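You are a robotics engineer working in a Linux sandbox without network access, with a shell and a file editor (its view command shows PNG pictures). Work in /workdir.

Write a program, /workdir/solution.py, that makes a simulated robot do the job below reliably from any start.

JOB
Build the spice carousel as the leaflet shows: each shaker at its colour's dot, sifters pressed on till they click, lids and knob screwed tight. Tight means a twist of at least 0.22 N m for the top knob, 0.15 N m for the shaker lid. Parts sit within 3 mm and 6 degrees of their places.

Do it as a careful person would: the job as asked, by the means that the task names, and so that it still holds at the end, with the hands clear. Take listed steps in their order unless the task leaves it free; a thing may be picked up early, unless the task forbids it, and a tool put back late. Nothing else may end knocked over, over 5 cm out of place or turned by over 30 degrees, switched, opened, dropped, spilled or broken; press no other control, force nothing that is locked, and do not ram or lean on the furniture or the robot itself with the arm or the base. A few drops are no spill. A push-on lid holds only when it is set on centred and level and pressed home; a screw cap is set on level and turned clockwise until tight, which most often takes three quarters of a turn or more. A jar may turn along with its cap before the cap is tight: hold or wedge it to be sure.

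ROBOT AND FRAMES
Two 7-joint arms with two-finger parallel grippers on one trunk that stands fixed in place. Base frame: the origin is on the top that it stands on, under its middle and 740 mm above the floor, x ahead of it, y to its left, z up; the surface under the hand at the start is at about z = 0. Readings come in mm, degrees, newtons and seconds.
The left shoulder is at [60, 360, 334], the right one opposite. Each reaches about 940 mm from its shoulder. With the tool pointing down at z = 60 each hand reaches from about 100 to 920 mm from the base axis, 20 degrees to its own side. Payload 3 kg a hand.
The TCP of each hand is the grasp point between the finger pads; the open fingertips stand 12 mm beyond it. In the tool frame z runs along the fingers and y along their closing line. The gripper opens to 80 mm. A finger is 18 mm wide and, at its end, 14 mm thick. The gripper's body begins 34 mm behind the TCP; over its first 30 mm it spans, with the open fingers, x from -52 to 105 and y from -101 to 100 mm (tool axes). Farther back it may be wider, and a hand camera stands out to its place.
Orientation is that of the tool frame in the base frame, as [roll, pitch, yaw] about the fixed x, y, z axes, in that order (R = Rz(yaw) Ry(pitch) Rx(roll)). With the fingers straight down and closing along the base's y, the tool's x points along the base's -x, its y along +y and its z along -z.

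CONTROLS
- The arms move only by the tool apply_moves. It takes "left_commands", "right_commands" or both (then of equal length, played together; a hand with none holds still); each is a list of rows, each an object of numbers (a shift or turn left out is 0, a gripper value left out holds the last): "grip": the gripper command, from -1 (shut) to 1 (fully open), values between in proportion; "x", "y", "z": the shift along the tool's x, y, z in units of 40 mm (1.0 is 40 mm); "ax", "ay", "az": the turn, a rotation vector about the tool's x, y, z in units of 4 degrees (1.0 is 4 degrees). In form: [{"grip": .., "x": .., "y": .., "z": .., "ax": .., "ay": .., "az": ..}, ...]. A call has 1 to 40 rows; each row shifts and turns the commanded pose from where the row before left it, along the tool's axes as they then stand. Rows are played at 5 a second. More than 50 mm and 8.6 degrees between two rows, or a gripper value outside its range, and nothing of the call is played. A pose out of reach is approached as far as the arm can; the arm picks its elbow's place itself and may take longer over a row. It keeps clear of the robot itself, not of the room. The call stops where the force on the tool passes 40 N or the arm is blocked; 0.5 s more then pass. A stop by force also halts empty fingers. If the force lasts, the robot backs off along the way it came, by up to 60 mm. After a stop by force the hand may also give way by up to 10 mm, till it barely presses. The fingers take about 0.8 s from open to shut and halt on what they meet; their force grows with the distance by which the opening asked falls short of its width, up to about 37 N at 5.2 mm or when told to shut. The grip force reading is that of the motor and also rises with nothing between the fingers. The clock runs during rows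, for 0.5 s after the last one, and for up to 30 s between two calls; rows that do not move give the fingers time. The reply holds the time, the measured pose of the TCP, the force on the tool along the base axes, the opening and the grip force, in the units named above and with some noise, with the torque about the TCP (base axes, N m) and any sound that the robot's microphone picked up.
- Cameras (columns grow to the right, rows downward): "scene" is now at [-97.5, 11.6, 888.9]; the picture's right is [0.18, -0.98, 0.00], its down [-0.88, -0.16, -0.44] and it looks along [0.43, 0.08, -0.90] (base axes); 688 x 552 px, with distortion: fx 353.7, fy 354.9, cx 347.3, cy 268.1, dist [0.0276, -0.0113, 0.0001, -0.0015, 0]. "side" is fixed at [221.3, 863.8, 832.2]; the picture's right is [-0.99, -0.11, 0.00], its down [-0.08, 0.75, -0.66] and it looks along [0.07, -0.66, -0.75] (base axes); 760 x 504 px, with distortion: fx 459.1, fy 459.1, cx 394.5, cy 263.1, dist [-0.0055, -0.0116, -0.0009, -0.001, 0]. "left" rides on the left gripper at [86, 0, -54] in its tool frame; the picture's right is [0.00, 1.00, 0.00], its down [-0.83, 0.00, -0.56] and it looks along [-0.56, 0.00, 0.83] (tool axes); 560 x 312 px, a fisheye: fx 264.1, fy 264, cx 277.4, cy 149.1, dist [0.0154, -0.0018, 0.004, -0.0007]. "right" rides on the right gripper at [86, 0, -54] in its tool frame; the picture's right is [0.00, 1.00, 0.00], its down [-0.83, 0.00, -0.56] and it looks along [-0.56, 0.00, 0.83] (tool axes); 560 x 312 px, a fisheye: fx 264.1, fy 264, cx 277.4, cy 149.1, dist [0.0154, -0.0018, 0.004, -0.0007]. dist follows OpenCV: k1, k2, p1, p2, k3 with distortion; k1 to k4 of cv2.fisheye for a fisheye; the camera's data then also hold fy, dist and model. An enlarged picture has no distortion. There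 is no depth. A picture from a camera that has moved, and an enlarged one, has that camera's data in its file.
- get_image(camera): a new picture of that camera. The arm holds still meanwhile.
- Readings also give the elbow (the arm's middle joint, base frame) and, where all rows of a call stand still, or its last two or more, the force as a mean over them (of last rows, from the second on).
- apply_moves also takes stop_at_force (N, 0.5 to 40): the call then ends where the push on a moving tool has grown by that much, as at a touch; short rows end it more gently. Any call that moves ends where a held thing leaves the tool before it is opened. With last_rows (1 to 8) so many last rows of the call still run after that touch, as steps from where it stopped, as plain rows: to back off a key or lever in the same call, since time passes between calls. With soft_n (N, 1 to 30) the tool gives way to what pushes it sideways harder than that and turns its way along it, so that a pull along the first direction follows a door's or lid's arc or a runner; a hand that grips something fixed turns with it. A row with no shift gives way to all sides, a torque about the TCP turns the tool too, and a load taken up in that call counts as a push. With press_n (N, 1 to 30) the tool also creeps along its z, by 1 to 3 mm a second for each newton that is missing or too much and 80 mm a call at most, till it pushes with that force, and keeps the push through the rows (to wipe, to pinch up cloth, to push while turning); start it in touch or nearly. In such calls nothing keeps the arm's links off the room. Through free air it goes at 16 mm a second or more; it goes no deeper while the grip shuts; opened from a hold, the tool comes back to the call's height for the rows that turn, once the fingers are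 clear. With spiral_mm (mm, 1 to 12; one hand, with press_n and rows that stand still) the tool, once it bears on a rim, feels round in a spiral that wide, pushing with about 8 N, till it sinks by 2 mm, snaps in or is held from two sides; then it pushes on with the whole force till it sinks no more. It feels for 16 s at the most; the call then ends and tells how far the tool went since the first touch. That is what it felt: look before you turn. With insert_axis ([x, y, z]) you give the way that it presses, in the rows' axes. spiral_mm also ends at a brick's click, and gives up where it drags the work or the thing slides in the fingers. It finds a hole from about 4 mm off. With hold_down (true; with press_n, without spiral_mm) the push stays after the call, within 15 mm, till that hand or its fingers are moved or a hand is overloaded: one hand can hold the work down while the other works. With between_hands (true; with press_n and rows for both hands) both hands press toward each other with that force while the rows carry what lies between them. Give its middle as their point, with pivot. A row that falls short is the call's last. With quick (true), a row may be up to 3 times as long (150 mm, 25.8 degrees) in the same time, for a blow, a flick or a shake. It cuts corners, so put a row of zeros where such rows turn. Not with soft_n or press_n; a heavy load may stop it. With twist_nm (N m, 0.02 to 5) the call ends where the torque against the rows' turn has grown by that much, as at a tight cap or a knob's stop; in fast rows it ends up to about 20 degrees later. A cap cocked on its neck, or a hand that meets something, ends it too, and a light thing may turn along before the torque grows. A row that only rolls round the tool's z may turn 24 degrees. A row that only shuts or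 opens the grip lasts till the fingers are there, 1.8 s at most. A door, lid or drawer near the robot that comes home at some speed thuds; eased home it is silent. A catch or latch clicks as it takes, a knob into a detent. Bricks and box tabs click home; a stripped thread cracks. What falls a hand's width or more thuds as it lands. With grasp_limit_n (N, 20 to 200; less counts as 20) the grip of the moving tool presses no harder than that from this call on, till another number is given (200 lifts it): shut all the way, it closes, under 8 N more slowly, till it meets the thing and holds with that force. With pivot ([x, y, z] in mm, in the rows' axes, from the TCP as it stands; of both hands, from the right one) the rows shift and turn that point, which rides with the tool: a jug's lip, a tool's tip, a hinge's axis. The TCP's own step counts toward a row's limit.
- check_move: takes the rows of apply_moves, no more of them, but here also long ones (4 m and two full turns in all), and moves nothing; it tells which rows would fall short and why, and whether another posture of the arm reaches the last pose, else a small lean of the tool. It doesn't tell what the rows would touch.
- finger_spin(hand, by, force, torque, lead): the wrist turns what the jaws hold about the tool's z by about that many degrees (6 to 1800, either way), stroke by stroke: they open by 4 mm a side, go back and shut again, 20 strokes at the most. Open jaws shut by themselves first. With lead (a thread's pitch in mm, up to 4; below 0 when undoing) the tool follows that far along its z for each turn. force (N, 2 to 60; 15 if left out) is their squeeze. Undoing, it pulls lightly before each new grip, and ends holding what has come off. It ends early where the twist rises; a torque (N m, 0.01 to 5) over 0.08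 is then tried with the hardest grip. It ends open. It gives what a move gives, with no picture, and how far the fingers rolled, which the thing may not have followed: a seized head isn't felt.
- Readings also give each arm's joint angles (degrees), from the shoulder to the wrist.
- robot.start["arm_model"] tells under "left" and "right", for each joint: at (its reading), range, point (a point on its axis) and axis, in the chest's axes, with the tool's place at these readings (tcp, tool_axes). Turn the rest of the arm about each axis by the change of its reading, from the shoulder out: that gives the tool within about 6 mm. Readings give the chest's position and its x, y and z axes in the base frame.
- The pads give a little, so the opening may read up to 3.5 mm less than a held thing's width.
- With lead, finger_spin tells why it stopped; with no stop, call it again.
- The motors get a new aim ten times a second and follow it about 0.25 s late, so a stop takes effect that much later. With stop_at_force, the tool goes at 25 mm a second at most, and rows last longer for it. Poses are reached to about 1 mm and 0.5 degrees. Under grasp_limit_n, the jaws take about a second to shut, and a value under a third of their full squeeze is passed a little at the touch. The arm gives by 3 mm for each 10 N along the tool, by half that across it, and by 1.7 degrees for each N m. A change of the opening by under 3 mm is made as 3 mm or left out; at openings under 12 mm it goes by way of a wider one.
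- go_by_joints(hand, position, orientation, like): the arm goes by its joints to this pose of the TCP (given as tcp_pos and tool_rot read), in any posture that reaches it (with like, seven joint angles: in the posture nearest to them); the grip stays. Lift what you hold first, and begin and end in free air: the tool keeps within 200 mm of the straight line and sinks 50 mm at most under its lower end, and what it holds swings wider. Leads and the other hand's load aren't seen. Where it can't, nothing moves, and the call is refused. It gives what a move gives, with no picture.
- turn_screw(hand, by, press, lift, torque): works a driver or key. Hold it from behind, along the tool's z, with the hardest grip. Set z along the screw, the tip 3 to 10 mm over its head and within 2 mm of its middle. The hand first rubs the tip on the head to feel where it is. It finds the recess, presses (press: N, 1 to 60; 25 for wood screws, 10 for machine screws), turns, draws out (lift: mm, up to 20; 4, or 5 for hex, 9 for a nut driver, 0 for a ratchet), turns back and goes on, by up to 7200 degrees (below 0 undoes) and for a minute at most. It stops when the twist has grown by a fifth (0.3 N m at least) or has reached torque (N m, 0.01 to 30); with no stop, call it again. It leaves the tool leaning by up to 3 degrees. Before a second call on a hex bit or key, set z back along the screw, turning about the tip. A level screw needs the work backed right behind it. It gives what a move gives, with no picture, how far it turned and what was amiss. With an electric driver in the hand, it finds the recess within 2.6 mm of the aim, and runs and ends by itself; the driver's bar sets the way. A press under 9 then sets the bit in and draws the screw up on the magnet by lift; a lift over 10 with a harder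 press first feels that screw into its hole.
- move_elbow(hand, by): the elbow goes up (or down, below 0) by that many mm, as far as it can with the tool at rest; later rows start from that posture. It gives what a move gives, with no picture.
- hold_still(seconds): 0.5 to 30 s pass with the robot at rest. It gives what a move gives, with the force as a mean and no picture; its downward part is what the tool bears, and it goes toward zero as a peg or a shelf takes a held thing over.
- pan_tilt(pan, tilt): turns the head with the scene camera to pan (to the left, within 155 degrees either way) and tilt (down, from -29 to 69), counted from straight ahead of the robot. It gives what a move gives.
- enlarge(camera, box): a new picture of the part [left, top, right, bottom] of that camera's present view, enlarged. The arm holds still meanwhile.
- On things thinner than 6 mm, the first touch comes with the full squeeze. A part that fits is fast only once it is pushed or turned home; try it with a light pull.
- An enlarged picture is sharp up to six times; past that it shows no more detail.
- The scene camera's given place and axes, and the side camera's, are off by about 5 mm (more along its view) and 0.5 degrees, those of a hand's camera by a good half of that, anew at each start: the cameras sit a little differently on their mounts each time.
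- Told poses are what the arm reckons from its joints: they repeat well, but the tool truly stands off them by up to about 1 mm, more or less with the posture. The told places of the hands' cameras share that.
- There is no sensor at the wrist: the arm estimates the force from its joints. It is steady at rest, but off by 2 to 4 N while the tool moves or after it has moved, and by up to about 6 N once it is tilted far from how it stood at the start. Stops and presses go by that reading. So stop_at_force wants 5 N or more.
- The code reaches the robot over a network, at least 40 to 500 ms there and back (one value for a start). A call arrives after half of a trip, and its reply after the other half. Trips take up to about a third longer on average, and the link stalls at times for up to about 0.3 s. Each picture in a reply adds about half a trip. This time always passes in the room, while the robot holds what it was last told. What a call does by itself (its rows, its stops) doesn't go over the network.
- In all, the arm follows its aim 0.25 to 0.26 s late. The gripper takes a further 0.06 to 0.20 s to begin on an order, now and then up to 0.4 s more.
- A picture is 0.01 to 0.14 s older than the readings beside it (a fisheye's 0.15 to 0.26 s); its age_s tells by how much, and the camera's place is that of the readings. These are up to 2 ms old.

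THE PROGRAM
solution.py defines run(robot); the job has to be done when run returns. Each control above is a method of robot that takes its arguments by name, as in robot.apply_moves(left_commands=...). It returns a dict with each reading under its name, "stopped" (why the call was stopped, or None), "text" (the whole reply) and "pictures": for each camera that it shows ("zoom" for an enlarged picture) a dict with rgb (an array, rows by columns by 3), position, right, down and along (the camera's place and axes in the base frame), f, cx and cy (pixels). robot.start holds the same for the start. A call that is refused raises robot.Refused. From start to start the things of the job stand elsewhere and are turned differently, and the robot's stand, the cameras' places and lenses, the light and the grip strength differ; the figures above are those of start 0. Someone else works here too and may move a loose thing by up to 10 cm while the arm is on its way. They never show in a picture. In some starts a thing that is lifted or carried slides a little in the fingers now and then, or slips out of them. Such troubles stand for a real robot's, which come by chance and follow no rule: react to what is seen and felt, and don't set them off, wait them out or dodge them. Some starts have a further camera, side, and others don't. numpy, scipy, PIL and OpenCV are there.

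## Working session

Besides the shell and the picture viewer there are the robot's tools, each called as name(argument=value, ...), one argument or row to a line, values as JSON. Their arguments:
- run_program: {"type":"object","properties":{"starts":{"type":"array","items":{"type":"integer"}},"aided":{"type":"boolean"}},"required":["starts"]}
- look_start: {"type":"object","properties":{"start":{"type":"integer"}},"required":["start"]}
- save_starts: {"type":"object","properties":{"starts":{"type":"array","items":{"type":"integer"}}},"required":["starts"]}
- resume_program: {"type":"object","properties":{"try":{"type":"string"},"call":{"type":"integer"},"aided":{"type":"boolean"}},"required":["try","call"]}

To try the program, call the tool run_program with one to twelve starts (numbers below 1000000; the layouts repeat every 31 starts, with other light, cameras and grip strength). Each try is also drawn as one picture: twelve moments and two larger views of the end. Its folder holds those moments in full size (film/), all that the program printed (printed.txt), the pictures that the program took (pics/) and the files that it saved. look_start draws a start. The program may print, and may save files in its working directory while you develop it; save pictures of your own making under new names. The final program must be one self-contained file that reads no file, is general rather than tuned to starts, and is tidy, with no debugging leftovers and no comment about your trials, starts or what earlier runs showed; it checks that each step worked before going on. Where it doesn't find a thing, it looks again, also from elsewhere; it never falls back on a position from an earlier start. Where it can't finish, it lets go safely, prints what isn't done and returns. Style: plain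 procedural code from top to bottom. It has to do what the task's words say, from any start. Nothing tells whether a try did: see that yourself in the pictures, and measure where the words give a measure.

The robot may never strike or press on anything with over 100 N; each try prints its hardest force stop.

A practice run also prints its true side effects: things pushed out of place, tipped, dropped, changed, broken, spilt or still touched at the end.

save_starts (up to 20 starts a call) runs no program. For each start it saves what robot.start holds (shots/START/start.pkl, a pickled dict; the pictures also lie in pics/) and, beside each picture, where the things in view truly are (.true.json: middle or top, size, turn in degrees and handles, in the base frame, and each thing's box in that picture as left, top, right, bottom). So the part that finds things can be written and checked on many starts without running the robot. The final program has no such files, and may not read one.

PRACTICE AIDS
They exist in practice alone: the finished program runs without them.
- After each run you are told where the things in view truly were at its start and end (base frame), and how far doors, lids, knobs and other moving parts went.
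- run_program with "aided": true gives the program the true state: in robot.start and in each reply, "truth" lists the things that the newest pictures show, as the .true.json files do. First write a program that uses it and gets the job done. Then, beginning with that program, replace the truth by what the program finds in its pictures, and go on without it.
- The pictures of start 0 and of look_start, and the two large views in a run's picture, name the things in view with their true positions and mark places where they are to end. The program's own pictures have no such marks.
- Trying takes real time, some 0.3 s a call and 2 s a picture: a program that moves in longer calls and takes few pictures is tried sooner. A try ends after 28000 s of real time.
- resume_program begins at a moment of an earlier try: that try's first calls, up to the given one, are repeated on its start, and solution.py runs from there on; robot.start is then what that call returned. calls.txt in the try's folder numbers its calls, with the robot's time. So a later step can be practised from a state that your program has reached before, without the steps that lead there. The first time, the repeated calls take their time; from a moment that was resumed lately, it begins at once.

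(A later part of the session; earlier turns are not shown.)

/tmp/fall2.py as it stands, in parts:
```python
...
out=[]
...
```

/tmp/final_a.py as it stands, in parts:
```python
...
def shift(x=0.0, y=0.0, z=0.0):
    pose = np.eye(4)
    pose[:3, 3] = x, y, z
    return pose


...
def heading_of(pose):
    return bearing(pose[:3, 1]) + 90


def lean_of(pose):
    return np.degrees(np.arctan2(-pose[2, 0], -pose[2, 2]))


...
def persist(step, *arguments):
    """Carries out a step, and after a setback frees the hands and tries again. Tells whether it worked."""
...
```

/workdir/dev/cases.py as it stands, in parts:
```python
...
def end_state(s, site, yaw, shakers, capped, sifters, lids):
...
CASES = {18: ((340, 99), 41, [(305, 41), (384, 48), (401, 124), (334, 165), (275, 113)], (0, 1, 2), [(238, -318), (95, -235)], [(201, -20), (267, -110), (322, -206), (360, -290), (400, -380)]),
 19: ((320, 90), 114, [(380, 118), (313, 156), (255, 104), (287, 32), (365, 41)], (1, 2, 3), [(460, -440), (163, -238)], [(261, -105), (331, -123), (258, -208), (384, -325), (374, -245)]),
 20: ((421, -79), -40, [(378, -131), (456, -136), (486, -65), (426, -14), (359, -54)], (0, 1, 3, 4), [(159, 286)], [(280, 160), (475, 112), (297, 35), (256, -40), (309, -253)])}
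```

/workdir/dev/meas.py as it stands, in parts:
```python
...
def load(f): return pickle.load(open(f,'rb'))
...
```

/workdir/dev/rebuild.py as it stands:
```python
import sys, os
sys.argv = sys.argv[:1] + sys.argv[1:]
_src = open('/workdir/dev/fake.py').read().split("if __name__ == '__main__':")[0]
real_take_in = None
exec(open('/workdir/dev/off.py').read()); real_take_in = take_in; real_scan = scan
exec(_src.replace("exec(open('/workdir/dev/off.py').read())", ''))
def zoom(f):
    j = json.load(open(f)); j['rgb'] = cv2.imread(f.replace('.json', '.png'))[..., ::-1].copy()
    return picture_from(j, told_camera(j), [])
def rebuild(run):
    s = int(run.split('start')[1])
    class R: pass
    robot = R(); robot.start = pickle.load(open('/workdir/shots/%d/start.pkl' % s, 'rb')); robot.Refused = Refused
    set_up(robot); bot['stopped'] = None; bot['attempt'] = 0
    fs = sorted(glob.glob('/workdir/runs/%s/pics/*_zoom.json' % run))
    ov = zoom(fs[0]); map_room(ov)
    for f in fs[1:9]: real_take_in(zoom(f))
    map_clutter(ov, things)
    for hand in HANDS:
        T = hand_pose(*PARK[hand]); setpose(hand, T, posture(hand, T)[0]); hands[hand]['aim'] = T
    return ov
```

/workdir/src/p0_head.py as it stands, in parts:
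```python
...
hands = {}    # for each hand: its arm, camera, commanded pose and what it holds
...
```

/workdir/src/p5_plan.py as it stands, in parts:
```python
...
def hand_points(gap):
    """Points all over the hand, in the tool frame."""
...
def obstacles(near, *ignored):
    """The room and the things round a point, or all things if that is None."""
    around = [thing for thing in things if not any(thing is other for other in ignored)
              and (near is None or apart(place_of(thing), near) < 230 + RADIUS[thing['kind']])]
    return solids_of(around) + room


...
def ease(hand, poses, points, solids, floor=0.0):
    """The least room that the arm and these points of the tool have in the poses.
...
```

```bash
cd /workdir && cat > dev/fake3.py <<'E'
#!/usr/bin/env python3
"""fake3.py x,y ...: the last sifter at this place, with the carousel built"""
exec(open('/tmp/r2.py').read().split("if __name__")[0])
_route = route
def route(hand, goal, gap):
    try: return _route(hand, goal, gap)
    except Setback:
        s = hands[hand]['aim']; load = hands[hand]['load']; pts = hand_points(round(gap))
        f = lambda p: '(%s h%.0f l%.0f)' % (p[:3, 3].round(), heading_of(p), lean_of(p))
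        if os.environ.get('V'): print('NOWAY', hand, load and load['thing']['kind'], f(s), f(goal), [[round(float(ease(hand, [shift(z=u) @ p], pts, obstacles(None, load and load['thing']), -50)), 1) for u in range(0, 260, 35)] for p in (s, goal)], file=sys.stderr)
        raise
for a in sys.argv[1:]:
    p = tuple(map(int, a.split(',')))
    c = list(CASES[18]); c[3] = (0, 2, 3, 4); c[4] = [p]; c[5] = [(560, -200), (560, -300), (480, 500), (560, 560), (400, 600)]
    end_state(18, *c); t0 = time.time(); out = io.StringIO()
    with contextlib.redirect_stdout(out): ok = persist(advance); ok2 = persist(withdraw)
    msgs = [l.split(': ', 1)[1] for l in out.getvalue().splitlines()]
    print(a, 'ok' if ok and ok2 else 'FAIL', '%.0fs' % (time.time() - t0), W['moves'], {m: msgs.count(m) for m in msgs} or '', W['log'][:2] or '', flush=True)
E
sed -i 's#^exec(open(./tmp/r2.py.).*#exec(open("/workdir/dev/cases.py").read())#' dev/fake3.py; python3 -c "open('/workdir/dev/cases.py','w').write(open('/tmp/r2.py').read().split('if __name__')[0])"
export OMP_NUM_THREADS=1 OPENBLAS_NUM_THREADS=1
(timeout 560 python3 dev/fake3.py 14,-166 191,-430 10,-90 10,-125 10,-205 10,-245 45,-80 45,-120 45,-160 45,-200 45,-237 80,-45 80,-120 80,-200 90,0 130,-465 100,-480 160,-520 > /tmp/f1 2>&1 &
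timeout 560 python3 dev/fake3.py 14,166 191,430 10,90 10,125 10,205 10,245 45,80 45,120 45,160 45,200 45,237 80,45 80,120 80,200 130,465 100,480 160,520 60,560 > /tmp/f2 2>&1; wait); cat /tmp/f1 /tmp/f2 | cut -c1-250
```

```text
14,-166 ok 33s ['sifter[  14 -166]>[ 360 -100]', 'DOWN lean -52 J [ 28.  24.   0. 152. 126.  50.   4.]'] {'no clear way for the right hand': 2} 
191,-430 ok 7s ['sifter[ 191 -430]>[ 400 -380]', 'DOWN lean -50 J [ -5.  34.   0. 127.   4.  69.   2.]']  
10,-90 ok 20s ['sifter[ 10 -90]>[ 360 -100]', 'DOWN lean -52 J [ 69.  50.   0.  95. -39.  77. -27.]'] {'no clear way for the right hand': 1} 
10,-125 ok 32s ['sifter[  10 -125]>[ 360 -100]', 'DOWN lean -52 J [ 69.  50.   0.  95. -39.  77. -27.]'] {'no clear way for the right hand': 2} 
10,-205 FAIL 258s ['sifter[  10 -205]>[ 360 -100]', 'sifter[  10 -205]>[ 460 -280]', 'sifter[  10 -205]>[ 400 -160]', 'sifter[  10 -205]>[ 460 -440]', 'sifter[  10 -205]>[ 460 -380]', 'sifter[  10 -205]>[300 -80]', 'sifter[  10 -205]>[240 -60]', 'sif
14,166 FAIL 109s ['sifter[ 14 166]>[220 -60]', 'sifter[ 14 166]>[ 200 -120]', 'sifter[ 14 166]>[200 -20]', 'sifter[ 14 166]>[280 -80]', 'sifter[ 14 166]>[ 240 -160]', 'sifter[ 14 166]>[ 320 -120]', 'sifter[ 14 166]>[ 200 -180]', 'sifter[ 14 166]>[ 30
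191,430 ok 7s ['sifter[191 430]>[440 700]', 'DOWN lean -50 J [-46.  53.   0.  87.  11.  89.   9.]']  
10,90 ok 13s ['sifter[10 90]>[220 -60]', 'DOWN lean -50 J [ 44.  22.   0. 156. 102.  49.   3.]']  
10,125 ok 22s ['sifter[ 10 125]>[220 -60]', 'DOWN lean -52 J [ 42.  24.   0. 153.  89.  52.   4.]'] {'no clear way for the left hand': 1} 
10,205 FAIL 107s ['sifter[ 10 205]>[220 -60]', 'sifter[ 10 205]>[ 200 -120]', 'sifter[ 10 205]>[200 -20]', 'sifter[ 10 205]>[280 -80]', 'sifter[ 10 205]>[ 240 -160]', 'sifter[ 10 205]>[ 320 -120]', 'sifter[ 10 205]>[ 200 -180]', 'sifter[ 10 205]>[ 30
10,245 FAIL 74s [] {'no clear way for the left hand': 4, 'no way to take the sifter': 8} 
45,80 ok 16s ['sifter[45 80]>[220 -60]', 'DOWN lean -45 J [ 48.  20.   0. 156. 104.  44.   5.]']  
45,120 ok 14s ['sifter[ 45 120]>[220 -60]', 'DOWN lean -50 J [ 44.  22.   0. 156. 102.  49.   3.]']  
45,160 ok 2s []  
45,200 ok 5s []  
45,237 ok 15s ['sifter[ 45 237]>[220 -60]', 'DOWN lean -50 J [ 69.  46.   0. 102.  -0.  82.  -0.]'] {'no clear way for the left hand': 1} 
80,45 ok 2s []  
80,120 ok 5s []  
80,200 ok 2s []  
```

```bash
cd /workdir; ls; ls src dev; wc -l src/*; ls runs | tail -20
```

```text
dev
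mont.py
pics
runs
shots
solution.py
src
start0
v
dev:
base0.py
build.py
cases.py
debug.py
ed.py
ev
exp1.py
exp2.py
exp3.py
exp4.py
exp5.py
exp6.py
explib.py
fake.py
fake2.py
fake3.py
meas.py
mk
off.py
p
pa.py
pb.py
probe1.py
probe2.py
probe3.py
probe_near.py
probe_pillar.py
probe_self.py
probe_stuck.py
rebuild.py
scantest.py
show

src:
p0_head.py
p1_geom.py
p2_vision.py
p3_robot.py
p4_find.py
p5_plan.py
p6_look.py
p7_work.py
p8_job.py
  105 src/p0_head.py
  150 src/p1_geom.py
  189 src/p2_vision.py
  185 src/p3_robot.py
  308 src/p4_find.py
  373 src/p5_plan.py
  279 src/p6_look.py
  288 src/p7_work.py
  245 src/p8_job.py
 2122 total
040_start68
040_start70
040_start72
041_start16
041_start17
042_start17
042_start47
042_start48
042_start78
043_start18
043_start19
043_start20
043_start21
045_start19
046_start18
046_start19
046_start20
047_start18
047_start20
048_start19
```

```bash
cd /workdir; cat src/p0_head.py src/p1_geom.py src/p3_robot.py
```

```text
"""Builds the spice carousel: foot, glide ring, rack, sleeve, knob, shakers, sifters, lids.

Lengths are mm and angles degrees. A pose is a 4 x 4 matrix in the base frame; a part's own
frame lies in the middle of its underside.
"""
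import functools
import itertools

import cv2
import numpy as np
from scipy import ndimage
from scipy.optimize import least_squares
from scipy.spatial.transform import Rotation

HANDS = ('left', 'right')

# Each part as upright prisms: (half the straight side, corner radius, bottom, top).
BODY = {
    'foot': [(0, 64, 0, 14.3), (0, 5, 14.3, 143), (0, 4, 143, 156)],
    'ring': [(0, 26, 0, 9)],
    'rack': [(0, 107.8, 0, 30), (0, 15, 30, 62)],
    'sleeve': [(0, 13, 0, 60)],
    'knob': [(0, 17, 0, 24)],
    'shaker': [(15.5, 6.5, 0, 58), (0, 18, 58, 75.5), (0, 15, 75.5, 83)],
    'sifter': [(0, 18, 0, 10)],
    'lid': [(0, 21.8, 0, 24.8)],
}
# Round edges that show in pictures: (radius, height).
RIMS = {
    'foot': [(63.3, 12.9), (61.5, 14.3), (63.7, 1)],
    'ring': [(26, 8.1), (25.1, 9), (5.3, 8.1), (6.1, 9), (26, 0.7)],
    'rack': [(107.8, 30), (14.9, 61.3), (14.1, 62.1), (5.5, 61.3), (6.3, 62.1)],
    'sleeve': [(13, 59.2), (12.1, 60), (5.5, 59.2), (6.3, 60), (13, 0.7)],
    'knob': [(17, 22.8), (15.7, 24.1), (17, 0.8)],
    'shaker': [(14.9, 82.3), (14.2, 83.1), (12.5, 83.1), (18, 74.7), (16.8, 75.8), (18, 63.2)],
    'sifter': [(18, 8.7), (16.8, 10), (18, 0.5), (2, 10)],
    'lid': [(21.6, 23.9), (20.5, 24.8), (21.8, 0.5)],
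}
# Colours on circles round a part's axis: (radius, height, brightness, warmth) against the table's.
# Large parts come first, as a piece of one may look like a small one. A third circle needs the exact place.
LOOKS = {
    'rack': [(40, 30, (0.6, 2.6), (0.45, 1.3))],
    'foot': [(45, 14.3, (0.6, 2.0), (0.1, 0.45))],
    'shaker': [(6, 76, (0.2, 2.4), (0.45, 4)), (16, 75, (0.6, 3.5), (0.05, 1.2))],
    'ring': [(18, 9, (1.25, 3.5), (0.1, 0.45)), (9, 9, (1.25, 3.5), (0.1, 0.45)), (23, 9, (1.25, 3.5), (0.1, 0.45))],
    'sifter': [(5, 10, (1.25, 3.5), (0.1, 0.45)), (14.5, 10, (1.25, 3.5), (0.1, 0.45)), (0.3, 10, (0, 1.1), (-4, 4))],
    'knob': [(10, 24, (0.45, 2.6), (0, 0.5)), (5, 24, (0.45, 2.6), (0, 0.5)), (0.3, 24, (0.65, 3), (-0.1, 0.5))],
    'lid': [(14, 24.8, (0, 1.3), (0.05, 0.5)), (18.5, 24.8, (0, 1.1), (0.05, 0.5))],
    'sleeve': [(9.5, 60, (0, 1.3), (0.05, 0.5)), (2.5, 60, (0, 0.5), (-4, 4))],
}
RADIUS = {kind: 1.414 * prisms[0][0] + prisms[0][1] for kind, prisms in BODY.items()}
HEIGHT = {kind: prisms[-1][3] for kind, prisms in BODY.items()}
SYMMETRY = dict.fromkeys(BODY, 0) | {'shaker': 90, 'rack': 72}
# The spices' colours: of a label's bands against its white, and of a dot against the rack's wood.
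BANDS = {'paprika': (0.96, 0.51, 0.04), 'oregano': (0.18, 0.6, 0.1), 'garlic': (0.98, 0.84, 0.04),
         'chilli': (0.78, 0.12, 0.06), 'cumin': (0.45, 0.26, 0.06)}
DOTS = {'paprika': (1.12, 0.69, 0.25), 'oregano': (0.32, 0.84, 0.36), 'garlic': (1.16, 1.15, 0.2),
        'chilli': (0.94, 0.27, 0.26), 'cumin': (0.56, 0.41, 0.25)}
COUNT = dict.fromkeys(BODY, 1) | {'shaker': 5, 'sifter': 5, 'lid': 5}

# Where the fingers take each part: (height, width).
GRIP = {'foot': (128, 10), 'ring': (13.5, 51), 'rack': (58, 29.5), 'sleeve': (54, 25), 'knob': (16, 33.5),
        'shaker': (76, 35.5), 'sifter': (14.5, 35.5), 'lid': (22, 43)}
# The parts that can come to lie on their sides, and how far along them the fingers then take them.
LYING_GRIP = {'shaker': 78.5, 'sleeve': 54, 'lid': 29, 'knob': 28.5}
# The leaflet's steps in their order. For each part: the one that bears it, the height of its seat
# on that, how far above the seat it first meets something, how far above it may be let go, and the
# leans that suit the hand. For threads: pitch, length in degrees, twist to apply, longest stroke.
SLIGHT, OUTWARDS = (0, -12, 12, -25, 25), (12, 20, 28)
ANY_LEAN, RIGHTING = SLIGHT + (-35, 33, -45, 45, -50, -52), (25, 31, -45, -50, 12, -35)
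FIT = {
    'ring': dict(on='foot', seat=14.3, meets=142, rests=122, leans=SLIGHT),
    'rack': dict(on='foot', seat=23.3, meets=133, rests=50, leans=SLIGHT),
    'sleeve': dict(on='rack', seat=62, meets=71, rests=0, leans=SLIGHT),
    'knob': dict(on='sleeve', seat=60, meets=11.5, rests=8, leans=(0, 12),
                 pitch=1.25, thread=2160, torque=0.38, stroke=240),
    'shaker': dict(on='rack', seat=6, meets=24, rests=0, leans=OUTWARDS),
    'sifter': dict(on='shaker', seat=75.5, meets=7.5, rests=3, leans=OUTWARDS),
    'lid': dict(on='sifter', seat=-11, meets=21, rests=4.4, leans=OUTWARDS + (-12, -20),
                pitch=2.5, thread=540, torque=0.28, stroke=100),
}
POCKET_RADIUS, DOT_RADIUS = 66.1, 98.4
SHOULDER = 63.2                              # of a shaker, below its neck
LEAFLET_SLOPE = 61
ELBOW_ROOM = 115                             # round a part, within which others may hinder the hand
WRIST_GIVE, ARM_GIVE = 1.7, 0.3              # degrees for each N m, mm for each N
LOWEST_OVER_ROD = 125.5                      # of the TCP, with the palm clear of the rod's tip
PATIENCE = 1500                              # seconds, after which a step is not tried anew
TABLE_X, TABLE_Y = (-40, 820), (-700, 900)   # where parts are looked for
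PARK = {'left': ((290, 700, 400), 240), 'right': ((430, -330, 400), 180)}

# The hand camera's nominal place in the tool frame.
CAMERA_PLACE, CAMERA_TURN = (86.4, 0, -54.35), (-34.25, 0, 90.08)

bot = {}      # the robot, its newest readings and what is known of the table
hands = {}    # for each hand: its arm, camera, commanded pose and what it holds
things = []   # the parts that have been found
room = []     # the walls, the leaflet and other fixed obstacles
trunk = []    # the robot's mast and the pillars of its arms


class Setback(Exception):
    """A step has not worked and has to be tried anew."""


# ---------------------------------------------------------------- geometry

def shift(x=0.0, y=0.0, z=0.0):
    pose = np.eye(4)
    pose[:3, 3] = x, y, z
    return pose


def turn(x=0.0, y=0.0, z=0.0):
    """The pose that turns by this rotation vector."""
    pose = np.eye(4)
    pose[:3, :3] = cv2.Rodrigues(np.radians([x, y, z], dtype=float))[0]
    return pose


def pose_of(position, angles):
    pose = shift(*position)
    pose[:3, :3] = Rotation.from_euler('xyz', angles, degrees=True).as_matrix()
    return pose


def inverse(pose):
    back = np.eye(4)
    back[:3, :3] = pose[:3, :3].T
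    back[:3, 3] = -pose[:3, 3] @ pose[:3, :3]
    return back


def carry(pose, points):
    """Points of the pose's own frame, in the frame that the pose is given in."""
    return np.asarray(points, float) @ pose[:3, :3].T + pose[:3, 3]


def rotation_vector(pose):
    return Rotation.from_matrix(pose[:3, :3]).as_rotvec(degrees=True)


def length(vectors):
    return np.sqrt(np.sum(np.square(vectors), axis=-1))


def unit(vectors):
    return vectors / (length(vectors)[..., None] + 1e-12)


def wrap(angle, period=360):
    return (angle + period / 2) % period - period / 2


def bearing(vector):
    return np.degrees(np.arctan2(vector[1], vector[0]))


def towards(angle):
    """Level unit vectors with these bearings."""
    angle = np.radians(angle)
    return np.stack([np.cos(angle), np.sin(angle), 0 * angle], -1)


def tilt_of(pose):
    return np.degrees(np.arccos(np.clip(pose[2, 2], -1, 1)))


def has_fallen(pose):
    return tilt_of(pose) > 45


def upright(pose):
    return shift(*pose[:3, 3]) @ turn(z=bearing(pose[:3, 0]))


def middle_of(kind, pose):
    return carry(pose, [0, 0, HEIGHT[kind] / 2])


def lying_pose(kind, point, angle):
    """A part on its side with its middle over the point and its top towards the angle."""
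    return shift(*point[:2], sum(BODY[kind][0][:2])) @ turn(z=angle) @ turn(y=90) @ shift(z=-HEIGHT[kind] / 2)


def spun(pose, centre, angle):
    """The pose, turned about the vertical through a point."""
    return shift(*centre[:2]) @ turn(z=angle) @ shift(-centre[0], -centre[1]) @ pose


def hand_pose(position, heading, lean=0.0):
    """Fingers down, the camera's side towards the heading and, with lean, lowered."""
    return shift(*position) @ turn(z=heading) @ turn(x=180) @ turn(y=-lean)


def heading_of(pose):
    return bearing(pose[:3, 1]) + 90


def lean_of(pose):
    return np.degrees(np.arctan2(-pose[2, 0], -pose[2, 2]))


def solid(pose, low, high, radius=0.0):
    """A box between two corners, its upright edges rounded outwards by the radius."""
    low, high = np.array(low, float), np.array(high, float)
    return inverse(pose @ shift(*(low + high) / 2)), np.abs(high - low) / 2, radius


def part_solids(kind, pose):
    return [solid(pose, (-half, -half, bottom), (half, half, top), radius)
            for half, radius, bottom, top in BODY[kind]]


def distance(points, solids):
    """Each point's distance from the nearest solid, negative inside it."""
    nearest = np.full(np.shape(points)[:-1], 1e3)
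    for into, half, radius in solids:
        out = np.abs(carry(into, points)) - half
        x, y, z = out[..., 0], out[..., 1], out[..., 2]
        side = np.hypot(np.maximum(x, 0), np.maximum(y, 0)) + np.minimum(np.maximum(x, y), 0) - radius
        away = np.hypot(np.maximum(side, 0), np.maximum(z, 0)) + np.minimum(np.maximum(side, z), 0)
        nearest = np.minimum(nearest, away)
    return nearest


def hand_boxes(gap):
    """The fingers, palm, cable box, camera and wrist as pairs of corners in the tool frame."""
    boxes = [((-23, -101, -46), (23, 101, -34)), ((-30, -101, -105), (30, 101, -46)),
             ((-52, -17, -82), (-30, 17, -45)), ((74, -17, -82), (104, 17, -52)),
             ((88, -17, -52), (96, 17, -50)), ((30, -10, -98), (82, 10, -68)),
             ((-46, -92, -200), (46, 46, -105))]
    for side in (-1, 1):
        for thick, back, front in ((14, 0, 12), (19, -12, 0), (26, -34, -12)):
            boxes.append(((-9.5, side * gap / 2, back), (9.5, side * (gap / 2 + thick), front)))
    return boxes


def hand_solids(pose, gap):
    return [solid(pose, low, high) for low, high in hand_boxes(gap)]


def outline(half, radius, count):
    """Points and tangents round a square with rounded corners, or round a circle."""
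    normal = towards((np.arange(count) + 0.5) * 360 / count)
    points, tangents = radius * normal + half * np.sign(normal), np.cross([0, 0, 1], normal)
    if half:
        sides = towards(np.arange(4) * 90.0).repeat(count, 0)
        along = np.cross([0, 0, 1], sides)
        steps = np.tile(np.linspace(-half, half, count), 4)[:, None]
        points = np.vstack([points, (half + radius) * sides + steps * along])
        tangents = np.vstack([tangents, along])
    return points, tangents


# ---------------------------------------------------------------- talking to the robot

def call(control, **arguments):
    reply = getattr(bot['robot'], control)(**arguments)
    bot.update(reply)
    bot['heard'] += ''.join(line for line in reply['text'].splitlines() if line.startswith('heard'))
    return reply


def tool(hand):
    return pose_of(bot[hand + '_tcp_pos'], bot[hand + '_tool_rot'])


def gap_of(hand):
    return bot[hand + '_finger_gap']


def push_of(hand):
    """The force with which the tool bears down."""
    return bot[hand + '_wrist_force'][2]


def joints_of(hand):
    return np.array(bot[hand + '_joint angles'])


def set_up(robot):
    for store in (bot, hands, things, room, trunk):
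        store.clear()
    bot.update(robot.start, robot=robot, heard='', head_error=np.eye(4), site=None, barred=[], last_seen=np.zeros(3))
    base, chest = np.eye(4), np.array(bot['chest position'], float)
    trunk.extend([solid(base, (0, 0, 0), (0, 0, 48), 49), solid(base, (-45, -26, 48), (45, 26, 88)),
                  solid(base, (-110, -26, 88), (75, 26, 110)),
                  solid(shift(8, 0, 110) @ turn(y=-9), (0, 0, 0), (0, 0, 520), 18)])
    for hand in HANDS:
        model = bot['arm_model'][hand]
        flange = shift(*(chest + model['tcp']))
        flange[:3, :3] = Rotation.from_matrix(np.transpose(model['tool_axes'])).as_matrix()
        hands[hand] = dict(at=np.array(model['at']), limits=np.array(model['range']), flange=flange,
                           points=chest + model['point'], axes=unit(np.array(model['axis'])),
                           shoulder=chest + model['point'][0], lens=robot.start['pictures'][hand],
                           mount=np.zeros(6), aim=tool(hand), load=None)
        hands[hand]['parked'] = arm_solids(hand, posture(hand, hand_pose(*PARK[hand]))[0])
        pillar = shift(*hands[hand]['shoulder'][:2]) @ shift(-1.5)
        trunk.extend([solid(pillar, (0, 0, 0), (0, 0, 400), 95), solid(pillar, (0, 0, 45), (0, 0, 100), 103)])


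def forward(hand, joints):
    """The tool's pose at these joint angles, and a point and the axis of each joint."""
    arm = hands[hand]
    turns = Rotation.from_rotvec(arm['axes'] * (joints - arm['at'])[:, None], degrees=True).as_matrix()
    pose, points, axes = np.eye(4), np.zeros((7, 3)), np.zeros((7, 3))
    for index in range(7):
        points[index] = carry(pose, arm['points'][index])
        axes[index] = pose[:3, :3] @ arm['axes'][index]
        pose[:3, :3] = pose[:3, :3] @ turns[index]
        pose[:3, 3] = points[index] - pose[:3, :3] @ arm['points'][index]
    return pose @ arm['flange'], points, axes


def posture(hand, pose, near=None):
    """Joint angles for a pose with the elbow up, and the degrees left to the nearest joint limit."""
    arm = hands[hand]
    if near is None:
        swing = bearing(pose[:3, 3] - arm['shoulder'])
        roll = np.sign(arm['axes'][6, 2]) * wrap(heading_of(pose) - swing - 180)
        near = [np.sign(arm['axes'][0, 2]) * swing, 10, 0, 120, 0, 50, roll]
    joints, free = np.array(near, float), [0, 1, 3, 4, 5, 6]
    for _ in range(30):
        now, points, axes = forward(hand, joints)
        error = np.r_[pose[:3, 3] - now[:3, 3], 300 * cv2.Rodrigues(pose[:3, :3] @ now[:3, :3].T)[0].ravel()]
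        if length(error) < 0.5:
            middle = arm['limits'][6].mean()
            joints[6] = middle + wrap(joints[6] - middle)
            spare = np.minimum(joints - arm['limits'][:, 0], arm['limits'][:, 1] - joints)
            return joints, min(spare.min(), (joints[3] - 40) / 2)
        slopes = np.r_[np.cross(axes, now[:3, 3] - points).T, 300 * axes.T][:, free]
        step = np.degrees(np.linalg.solve(slopes.T @ slopes + 100 * np.eye(6), slopes.T @ error))
        joints[free] += step * min(1, 25 / np.abs(step).max())
    return joints, -90.0


def arm_solids(hand, joints):
    pose, points, axes = forward(hand, joints)
    links = [(points[1] - 80 * axes[1], points[1] + 80 * axes[1], 95), (points[1], points[2], 85),
             (points[3] - 60 * axes[3], points[3] + 60 * axes[3], 80), (points[3], points[4], 75),
             (points[4], carry(pose, [0, 0, -200]), 70), (carry(pose, [0, 0, -150]), carry(pose, [0, 0, -40]), 110)]
    solids = []
    for start, end, radius in links:
        way = end - start
        along = shift(*start) @ turn(z=bearing(way)) @ turn(y=bearing([way[2], length(way[:2])]))
        solids.append(solid(along, (0, 0, -55), (0, 0, length(way) + 55), radius))
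    return solids


def blend(start, goal, share):
    pose = start @ turn(*share * rotation_vector(inverse(start) @ goal))
    pose[:3, 3] += share * (goal[:3, 3] - start[:3, 3])
    return pose


def rows_through(start, poses, stride):
    rows = []
    for goal in poses:
        step = inverse(start) @ goal
        count = int(max(length(step[:3, 3]) / stride, length(rotation_vector(step)) / 8.3)) + 1
        stations = [blend(start, goal, index / count) for index in range(count + 1)]
        for before, after in zip(stations, stations[1:]):
            step = inverse(before) @ after
            values = np.r_[step[:3, 3] / 40, rotation_vector(step) / 4]
            rows.append(dict(zip(('x', 'y', 'z', 'ax', 'ay', 'az'), values.tolist())))
        start = goal
    return rows


def note_aim(hand, meant):
    """Keeps track of the pose from which the next rows will start."""
    now = tool(hand)
    off = inverse(meant) @ now
    settled = length(off[:3, 3]) < 0.9 and length(rotation_vector(off)) < 0.3 and not bot['stopped']
    hands[hand]['aim'] = blend(meant, now, 0.35) if settled else now


def move(hand, poses, gap=None, stride=48, rest=0, **options):
    """Leads the tool through the poses and rests for some rows; tells why it stopped, or None."""
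    start = hands[hand]['aim']
    rows = rows_through(start, poses, stride) + [{'z': 0.0} for _ in range(rest)]
    if gap is not None:
        rows = rows or [{}]
        rows[0]['grip'] = float(np.clip(gap / 40 - 1, -1, 1))
    for first in range(0, len(rows), 40):
        if 'out of reach' in call('apply_moves', **{hand + '_commands': rows[first:first + 40]}, **options)['text']:
            bot['stopped'] = 'out of reach'
            bot['barred'].append((hand, tool(hand)))
        if bot['stopped']:
            break
    note_aim(hand, poses[-1] if poses else start)
    return bot['stopped']


def picture_from(shot, camera, solids):
    return dict(rgb=shot['rgb'], camera=camera, f=shot['f'], centre=np.array([shot['cx'], shot['cy']]),
                field=edge_field(shot['rgb']), hand=solids)


def told_camera(shot):
    camera = shift(*shot['position'])
    camera[:3, :3] = Rotation.from_matrix(np.c_[shot['right'], shot['down'], shot['along']]).as_matrix()
    return camera


def mounted_camera(pose, told, mount):
    """A hand camera's true pose, from the tool's pose, the told axes and the mount's error."""
    axes = inverse(pose) @ told
    axes[:3, 3] = 0
    return pose @ shift(*(CAMERA_PLACE + mount[:3])) @ turn(*mount[3:]) @ axes


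def snap(hand, point, radius):
    """An enlarged picture from a hand's camera of what lies within the radius of a point."""
    pose, lens = tool(hand), hands[hand]['lens']
    seen = carry(inverse(pose @ pose_of(CAMERA_PLACE, CAMERA_TURN)), point)
    size = np.array(lens['rgb'].shape[1::-1])
    middle = [lens['cx'], lens['cy']] + lens['f'] * np.arctan2(length(seen[:2]), seen[2]) * unit(seen[:2])
    half = np.clip(lens['f'] * np.arcsin(min(radius / length(seen), 0.95)), 46, size[0] / 2)
    low = np.clip(middle - half, 0, np.maximum(size - 2 * half, 0))
    box = np.r_[low, np.minimum(low + 2 * half, size)].astype(int).tolist()
    shot = call('enlarge', camera=hand, box=box)['pictures']['zoom']
    told = told_camera(shot)
    picture = picture_from(shot, mounted_camera(pose, told, hands[hand]['mount']), hand_solids(pose, gap_of(hand)))
    return dict(picture, tool=pose, told=told)


def scene_snap(point, radius):
    """An enlarged picture from the head of what lies within the radius of a point."""
    lens = bot['robot'].start['pictures']['scene']
    seen = carry(inverse(told_camera(lens)), point)
    size = np.array(lens['rgb'].shape[1::-1])
    middle = [lens['cx'], lens['cy']] + lens['f'] * seen[:2] / seen[2]
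    half = np.minimum(lens['f'] * radius / seen[2] * size / size[1], size / 2)
    low = np.clip(middle - half, 0, size - 2 * half)
    shot = call('enlarge', camera='scene', box=np.r_[low, low + 2 * half].astype(int).tolist())['pictures']['zoom']
    return picture_from(shot, bot['head_error'] @ told_camera(shot), [])
```

```bash
cd /workdir; cat src/p5_plan.py
```

```text
# ---------------------------------------------------------------- planning

@functools.cache
def hand_points(gap):
    """Points all over the hand, in the tool frame."""
    pieces = []
    for low, high in hand_boxes(gap):
        steps = [np.linspace(start, end, int(abs(end - start) / 13) + 2) for start, end in zip(low, high)]
        grid = np.stack(np.meshgrid(*steps), -1).reshape(-1, 3)
        pieces.append(grid[np.any(np.isclose(grid, low) | np.isclose(grid, high), 1)])
    return np.vstack(pieces)


@functools.cache
def part_points(kind):
    """Points on a part's sides and underside, in its own frame."""
    pieces = []
    for half, radius, bottom, top in BODY[kind]:
        rim = outline(half, radius, int(radius / 2) + 6)[0]
        pieces += [rim + [0, 0, height] for height in np.linspace(bottom, top, int((top - bottom) / 15) + 2)]
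        pieces += [rim * share + [0, 0, bottom] for share in np.arange(0, 1, 14 / (half + radius))]
    return np.vstack(pieces)


def other_hand(hand):
    return HANDS[hand == 'left']


def obstacles(near, *ignored):
    """The room and the things round a point, or all things if that is None."""
    around = [thing for thing in things if not any(thing is other for other in ignored)
              and (near is None or apart(place_of(thing), near) < 230 + RADIUS[thing['kind']])]
    return solids_of(around) + room


def clearance(hand, joints, points, solids):
    """The least room that the forearm and these points of the tool have in a posture.

    The robot keeps its distance from itself, so the room to its trunk and other arm counts for less.
    """
    pose, bones, _ = forward(hand, joints)
    arm = np.vstack([np.linspace(bones[3], bones[4], 6), carry(pose, [0, 0, -215])])
    spots, radii = np.vstack([arm, carry(pose, points)]), np.r_[np.full(7, 62), np.zeros(len(points))]
    own = np.min(distance(spots, trunk + hands[other_hand(hand)]['parked']) - radii)
    return min(np.min(distance(spots, solids) - radii), own, max(2 + own / 8, own - 35), arm[:, 2].min() - 62,
               carry(pose, points[points[:, 2] < -30])[:, 2].min())


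def is_barred(hand, pose):
    """Whether the hand has just failed to get to a pose like this one."""
    return any(hand == other and length(pose[:3, 3] - barred[:3, 3]) < 45
               and abs(wrap(heading_of(pose) - heading_of(barred))) < 40 for other, barred in bot['barred'])


def ease(hand, poses, points, solids, floor=0.0):
    """The least room that the arm and these points of the tool have in the poses.

    A joint near its limit counts as little room. The search ends once it is under the floor.
    """
    joints, least = None, 40.0
    for pose in poses:
        joints, spare = posture(hand, pose, joints)
        least = min(least, -1 if is_barred(hand, pose) else 2.5 * (spare - 2))
        if least > floor:
            least = min(least, clearance(hand, joints, points, solids))
        if least <= floor:
            break
    return least


def hands_for(point):
    """The hands that may reach a point, the better placed one first."""
    def awkwardness(hand):
        return abs(apart(point, hands[hand]['shoulder']) - 540) - 110 * (bot.get('working') == hand)

    return sorted((hand for hand in HANDS if apart(point, hands[hand]['shoulder']) < 940), key=awkwardness)


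def width_in(kind, grip):
    """How wide a part is between the fingers: as wide as it is high, if they hold it by its ends."""
    return HEIGHT[kind] if abs(grip[1, 2]) > 0.7 else GRIP[kind][1]


def opening(kind, grip=np.eye(4)):
    return width_in(kind, grip) + 13


def level_of(pose):
    """The height of what a part rests on; the table's, unless it plainly stands higher."""
    return pose[2, 3] * (pose[2, 3] > 10 and not has_fallen(pose))


def standing_holds(kind, pose, lean):
    """Tool poses round a part, the fingertips above the table. A hand that leans far stops short of its middle."""
    slant = np.radians(abs(lean))
    below, short = 12 * np.cos(slant) + 9.5 * np.sin(slant), lean / 8.3 * (abs(lean) > 30)
    height = level_of(pose) + max(GRIP[kind][0], below + 1.3 + SHOULDER * (kind == 'shaker'))
    return [hand_pose([*pose[:2, 3], height] + short * towards(heading), heading, lean)
            for heading in bearing(pose[:3, 0]) + np.arange(0, 360, 10)]


def lying_holds(kind, pose, lean):
    """Tool poses for a part on its side: across it near its top, leaning away from its body, or by its ends."""
    axis, holds = pose[:3, 2], []
    for quarter, roll in itertools.product(range(4), (0, -10, 10, -20, 20)):
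        point = carry(pose, [0, 0, HEIGHT[kind] / 2 if quarter % 2 else LYING_GRIP[kind]])
        hold = nudged(hand_pose(point, bearing(axis) + 90 * quarter, lean), point, np.r_[0, 0, 0, roll * axis])
        gap = opening(kind, inverse(hold) @ pose)
        rise = max(1.3 - carry(hold, hand_points(gap))[:, 2].min(), 0)
        if gap <= 80 and rise < 6 and hold[:3, 2] @ axis < 0.05:
            holds.append(shift(z=rise) @ hold)
    return holds


def grasps(hand, thing, lean):
    """(ease, tool pose) for taking a thing with this lean, the best first."""
    kind, solids, ways = thing['kind'], obstacles(place_of(thing), thing), []
    swing = bearing(place_of(thing) - hands[hand]['shoulder'])
    for pose in (lying_holds if has_fallen(thing['pose']) else standing_holds)(kind, thing['pose'], lean):
        grip = inverse(pose) @ thing['pose']
        points = hand_points(opening(kind, grip))
        worth = ease(hand, [pose], points, solids)
        if worth > 0:
            loaded, out = np.vstack([points, carry(grip, part_points(kind))]), pose @ shift(z=-70)
            worth = min(worth, ease(hand, [pose @ shift(z=-30), out, shift(z=50) @ out], loaded, solids))
        if worth > 0:
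            ways.append((min(worth, 14) - abs(wrap(heading_of(pose) - swing - 180)) / 300 - abs(pose[2, 1]), pose))
    return sorted(ways, key=lambda way: -way[0])


def seat_on(mate, kind, pocket=None):
    """The place of a part of this kind on the fitted part that bears it."""
    offset = shift(z=FIT[kind]['seat'])
    if pocket is not None:
        offset = turn(z=72 * pocket) @ shift(POCKET_RADIUS) @ offset
    return dict(FIT[kind], mate=mate, offset=offset, attitude=np.eye(4))


def spot_at(point):
    """A place on the table, in the form of a seat."""
    return dict(mate=None, offset=shift(*point[:2]), attitude=np.eye(4), meets=0, rests=0, leans=ANY_LEAN)


def seat_pose(seat):
    return seat['mate']['pose'] @ seat['offset'] if seat['mate'] else seat['offset']


def over_seat(grip, seat, angle, height):
    """The tool's pose with the part this high over the seat, turned by the angle."""
    return shift(z=height) @ seat_pose(seat) @ turn(z=angle) @ seat['attitude'] @ inverse(grip)


def lowest_pose(kind, grip, seat, angle):
    """The tool's pose with the part on the seat, or as near to that as the rod allows."""
    pose = over_seat(grip, seat, angle, 0)
    if seat['mate'] and kind in ('ring', 'rack'):
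        pose[2, 3] = LOWEST_OVER_ROD
    return pose


def hover_height(seat):
    """How far above its seat a part is held for the last look."""
    return max(seat['meets'] + 40, 128 - seat_pose(seat)[2, 3])


def blind_heading(hand, point):
    """The side of a carousel at this point where a hand that leans outwards is farthest beyond its wrist's roll."""
    def roll(heading):
        pose = hand_pose(point + POCKET_RADIUS * towards(heading) + [0, 0, 90], heading, OUTWARDS[1])
        return abs(posture(hand, pose)[0][6] - hands[hand]['limits'][6].mean())

    return max(range(0, 360, 6), key=roll)


def hooking(grip, seat, angle):
    """Tool poses that slip a sifter over a mouth: tilted, it catches behind the rim, and is then levelled."""
    height = seat['meets'] - 3.2
    level = over_seat(grip, seat, angle, height)
    side = towards(heading_of(level))
    rim = carry(seat_pose(seat), [0, 0, height]) + 15 * side
    steps = [(3.5, 6, 12)] * 2 + [(3.5, 0, 12)] * 2 + [(-3, 0, slant) for slant in (12, 12, 12, 10, 8, 6, 4, 2, 0, 0)]
    return [nudged(level, rim, np.r_[out * side + [0, 0, up], slant * np.cross([0, 0, 1], side)])
            for out, up, slant in steps + [(0, -1, 0)]]


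def placing_ease(hand, thing, grip, seat, angle):
    """The room that a hand has for setting a part on a seat, turned by the angle.

    For a part that is laid down, the room for then standing it up counts too.
    """
    kind, goal = thing['kind'], seat_pose(seat)[:3, 3]
    beneath = [part for part in fitted() if seat['mate'] and apart(place_of(part), goal) < 10]
    points, lowest = hand_points(opening(kind, grip)), lowest_pose(kind, grip, seat, angle)
    solids, worth = obstacles(goal, thing, *beneath), 14
    if carry(lowest, points)[:, 2].min() < 0:
        return 0
    if has_fallen(lowest @ grip):
        hold = lying_holds(kind, lowest @ grip, RIGHTING[0])[0]
        worth = min(worth, ease(hand, [hold, hold @ shift(z=-70)], hand_points(opening(kind)), solids))
    if not seat['mate']:
        points = np.vstack([points, carry(grip, part_points(kind))])
    poses = [lowest, shift(z=30) @ lowest, over_seat(grip, seat, angle, hover_height(seat))]
    if seat['mate'] and kind == 'sifter':
        poses.append(hooking(grip, seat, angle)[4])
    return min(ease(hand, poses, points, solids), worth)


def best_placing(hand, thing, grip, seat):
    """(ease, angle, free turn from there) of the best way to set a held part on a seat.

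    A rack is turned so that no pocket lies on the blind side. A hand that leans backwards sees less
    of a thread, so that is its last choice.
    """
    kind, goal = thing['kind'], seat_pose(seat)
    angles = np.arange(0, -360, -90 if seat['mate'] and kind == 'shaker' else -10)
    eases, ways = [placing_ease(hand, thing, grip, seat, angle) for angle in angles], []
    blind = kind == 'rack' and blind_heading('right', goal[:3, 3])
    for index, angle in enumerate(angles):
        worth, stroke = eases[index], 0
        if 'pitch' in seat:
            while stroke < seat['stroke'] and eases[(index + stroke // 10 + 1) % 36] > 3:
                stroke += 10
            merit = 7 if lean_of(over_seat(grip, seat, angle, 0)) > -6 else 2
            worth = (3 + merit * stroke / seat['stroke']) * (stroke >= 30 and worth > 3)
        if kind == 'rack' and worth > 8:
            worth += abs(wrap(bearing(goal[:3, 0]) + angle - blind, 72)) / 2
        ways.append((worth, angle, stroke))
    return max(ways)


def plan_carry(thing, seats):
    """(hand, grasp, seat) by which a thing best gets to one of the seats, or None."""
    best = (1.5, None)
    for lean in seats[0]['leans'] if seats else ():
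        for hand in hands_for(place_of(thing)):
            ways = grasps(hand, thing, lean)[:12 if thing['kind'] == 'shaker' or has_fallen(thing['pose']) else 1]
            for seat, (worth, grasp) in itertools.product(seats, ways):
                if worth > best[0]:
                    worth = min(worth, best_placing(hand, thing, inverse(grasp) @ thing['pose'], seat)[0])
                if worth > best[0]:
                    best = (worth, (hand, grasp, seat))
                if best[0] > 7.5:
                    return best[1]
    return best[1]


def next_hand(thing, seats):
    """The hand that is to take a thing up later: the nearer one, unless that has no room at any of the seats."""
    near = 'left' if place_of(thing)[1] > 60 else 'right'
    eases = (best_placing(near, thing, inverse(hold) @ thing['pose'], seat)[0] for seat in seats
             for lean in seat['leans'] for hold in standing_holds(thing['kind'], thing['pose'], lean)[:9:3])
    return near if not seats or any(worth > 1.5 for worth in eases) else other_hand(near)


def berth(kind):
    """How far from the carousel's axis a loose part has to stand."""
    return RADIUS[kind] + (RADIUS['foot'] + 20 if kind in ('ring', 'rack') else RADIUS['rack'] + 32)


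def is_in_the_way(thing):
    """Whether a loose part stands where the carousel is to be, or would be hemmed in by it."""
    spare = apart(place_of(thing), bot['site']) - berth(thing['kind'])
    if spare < -4 or spare > 220 or thing['kind'] in ('ring', 'rack'):
        return spare < -4
    room.append(solid(shift(*bot['site']), (0, 0, 0), (0, 0, 125), RADIUS['rack']))
    free = any(worth > (6 if spare < 120 else 2) for lean in ANY_LEAN for hand in hands_for(place_of(thing))
               for worth, _ in grasps(hand, thing, lean))
    room.pop()
    return not free


def free_spots(thing, hand, shunned=None):
    """Places where a thing can be put down out of the way and taken up again by this hand with ease.

    None is near the shunned thing. They come as a list for standing the thing there and, if it has
    fallen over, a second for laying it there.
    """
    kind, places = thing['kind'], bot['table']['places']
    fixed = distance(places + [0, 0, 100], room + trunk) - RADIUS[kind]
    space = distance(places + [0, 0, 5], obstacles(None, thing) + trunk) - RADIUS[kind]
    lacks = [abs(apart(places, hands[hand]['shoulder']) - 520) - 110, 70 - space, (130 - fixed) / 2, 190 - places[:, 0]]
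    cost = apart(places, place_of(thing)) + 4 * np.maximum(lacks, 0).sum(0)
    fit = (bot['table']['bare'] > RADIUS[kind]) & (space > 25) & (apart(places, place_of(thing)) > 50)
    for _, barred in bot['barred']:
        fit &= apart(places, barred[:3, 3]) > RADIUS[kind] + 30
    if shunned and shunned is not thing:
        fit &= apart(places, place_of(shunned)) > ELBOW_ROOM + RADIUS[kind] + 15
    if kind != 'foot':
        fit &= apart(places, bot['site']) > berth(kind) + 15
    spots = []
    while fit.any() and len(spots) < 12:
        spot = places[np.where(fit, cost, np.inf).argmin()]
        fit &= apart(places, spot) > 90
        if kind == 'foot' or not is_in_the_way(dict(thing, pose=shift(*spot))):
            spots.append(spot_at(spot))
    if not has_fallen(thing['pose']):
        return [spots]
    lying = shift(*-place_of(thing)[:2]) @ thing['pose']
    return [[dict(spot, leans=RIGHTING) for spot in spots], [dict(spot, attitude=lying) for spot in spots]]


def choose_site(foot):
    """Where to build: in reach of both hands, clear of the room, with the fewest things to move."""
    places = np.vstack([place_of(foot), bot['table']['places']])
    left, right = (apart(places, hands[hand]['shoulder']) for hand in HANDS)
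    space = distance(places + [0, 0, 130], room + trunk)
    lack = np.max([370 - left, left - 620, 460 - right, right - 650, 320 - places[:, 0], 195 - space, 0 * left], 0)
    cost = lack / 5 + (apart(places, place_of(foot)) > 0) + abs(right - 560) / 300
    for thing in loose():
        if thing is not foot:
            cost += apart(places, place_of(thing)) < berth(thing['kind'])
    return places[cost.argmin()] * [1, 1, 0]


def polar(hand, pose):
    """A tool pose as reach and swing from the shoulder, height, roll and lean."""
    way = pose[:3, 3] - hands[hand]['shoulder']
    roll = wrap(heading_of(pose) - bearing(way) - 180)
    joint = np.sign(hands[hand]['axes'][6, 2]) * posture(hand, pose)[0][6]
    return np.array([length(way[:2]), bearing(way), pose[2, 3], joint + wrap(roll - joint), lean_of(pose)])


def route(hand, goal, gap):
    """A way to the goal, clear of all that is known: the pose to rise to, and those to swing through."""
    start, load = hands[hand]['aim'], hands[hand]['load']
    points = hand_points(round(gap))
    if load:
        points = np.vstack([points, carry(load['grip'], part_points(load['thing']['kind']))])
    solids = obstacles(None, load and load['thing'])
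    ends = np.array([polar(hand, start), polar(hand, goal)])
    safe = HEIGHT['foot'] + 22 + max(pose[2, 3] - carry(pose, points)[:, 2].min() for pose in (start, goal))
    enough = min(20, *(ease(hand, [pose], points, solids, -50) - 1.5 for pose in (start, goal)))
    best = (min(enough, 1), None)
    for rise, bulge in itertools.product((0, 50, -35, -70, 125, 220, -110), (0, -60, 60, -130, 130, -240)):
        high = ends.copy()
        high[:, 2] = np.maximum(ends[:, 2], safe + rise)
        hops, stations = max(int(abs(ends[1, 1] - ends[0, 1]) / 60) + 1, 3 if bulge else 1), []
        for share in np.linspace(0, 1, hops + 1)[1:]:
            reach, swing, height, roll, lean = high[0] + share * (high[1] - high[0])
            spot = hands[hand]['shoulder'] + (reach + bulge * np.sin(np.pi * share)) * towards(swing)
            stations.append(hand_pose([*spot[:2], height], swing + 180 + roll, lean))
        top, stations[-1] = (shift(z=up) @ pose for up, pose in zip(high[:, 2] - ends[:, 2], (start, goal)))
        upright_ways = [shift(z=up) @ pose for pose, height in zip((start, goal), high[:, 2] - ends[:, 2])
                        for up in np.arange(35, height, 35)]
        worth = ease(hand, upright_ways + stations, points, solids, best[0])
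        postures = [posture(hand, top, joints_of(hand))[0]] + [posture(hand, pose)[0] for pose in stations]
        for before, after in zip(postures, postures[1:]):
            for joints in np.linspace(before, after, int(np.max(abs(after - before) / [4, 4, 4, 4, 8, 8, 10])) + 2):
                if worth > best[0]:
                    worth = min(worth, clearance(hand, joints, points, solids))
        if worth > best[0]:
            best = (worth, (top, stations))
        if worth >= enough:
            break
    if best[1] is None:
        raise Setback('no clear way for the %s hand' % hand)
    return best[1]


def view_pose(point, aside=0, only=None, leans=(-25, -8, -42, 10)):
    """A hand and a pose of it from which its camera looks down on a point of the table."""
    point, solids = np.array([*point[:2], 25.0]), obstacles(None)
    for least, lean, hand in itertools.product((25, 5), leans, only or hands_for(point)):
        for extra in (0, 30, -30, 60, -60, 90, -90, 135, -135, 180):
            heading = bearing(point - hands[hand]['shoulder']) + 180 + aside + extra
            eye = point + 330 * unit(towards(heading) * np.tan(np.radians(lean + 28)) + [0, 0, 1])
            pose = hand_pose(eye - carry(hand_pose((0, 0, 0), heading, lean), CAMERA_PLACE), heading, lean)
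            sight = distance(np.linspace(point, eye, 24), room + trunk + hands[other_hand(hand)]['parked'])
            if sight.min() > min(sight[0], 25) / 3 and ease(hand, [pose], hand_points(60), solids, least) > least:
                return hand, pose
    return None, None
```

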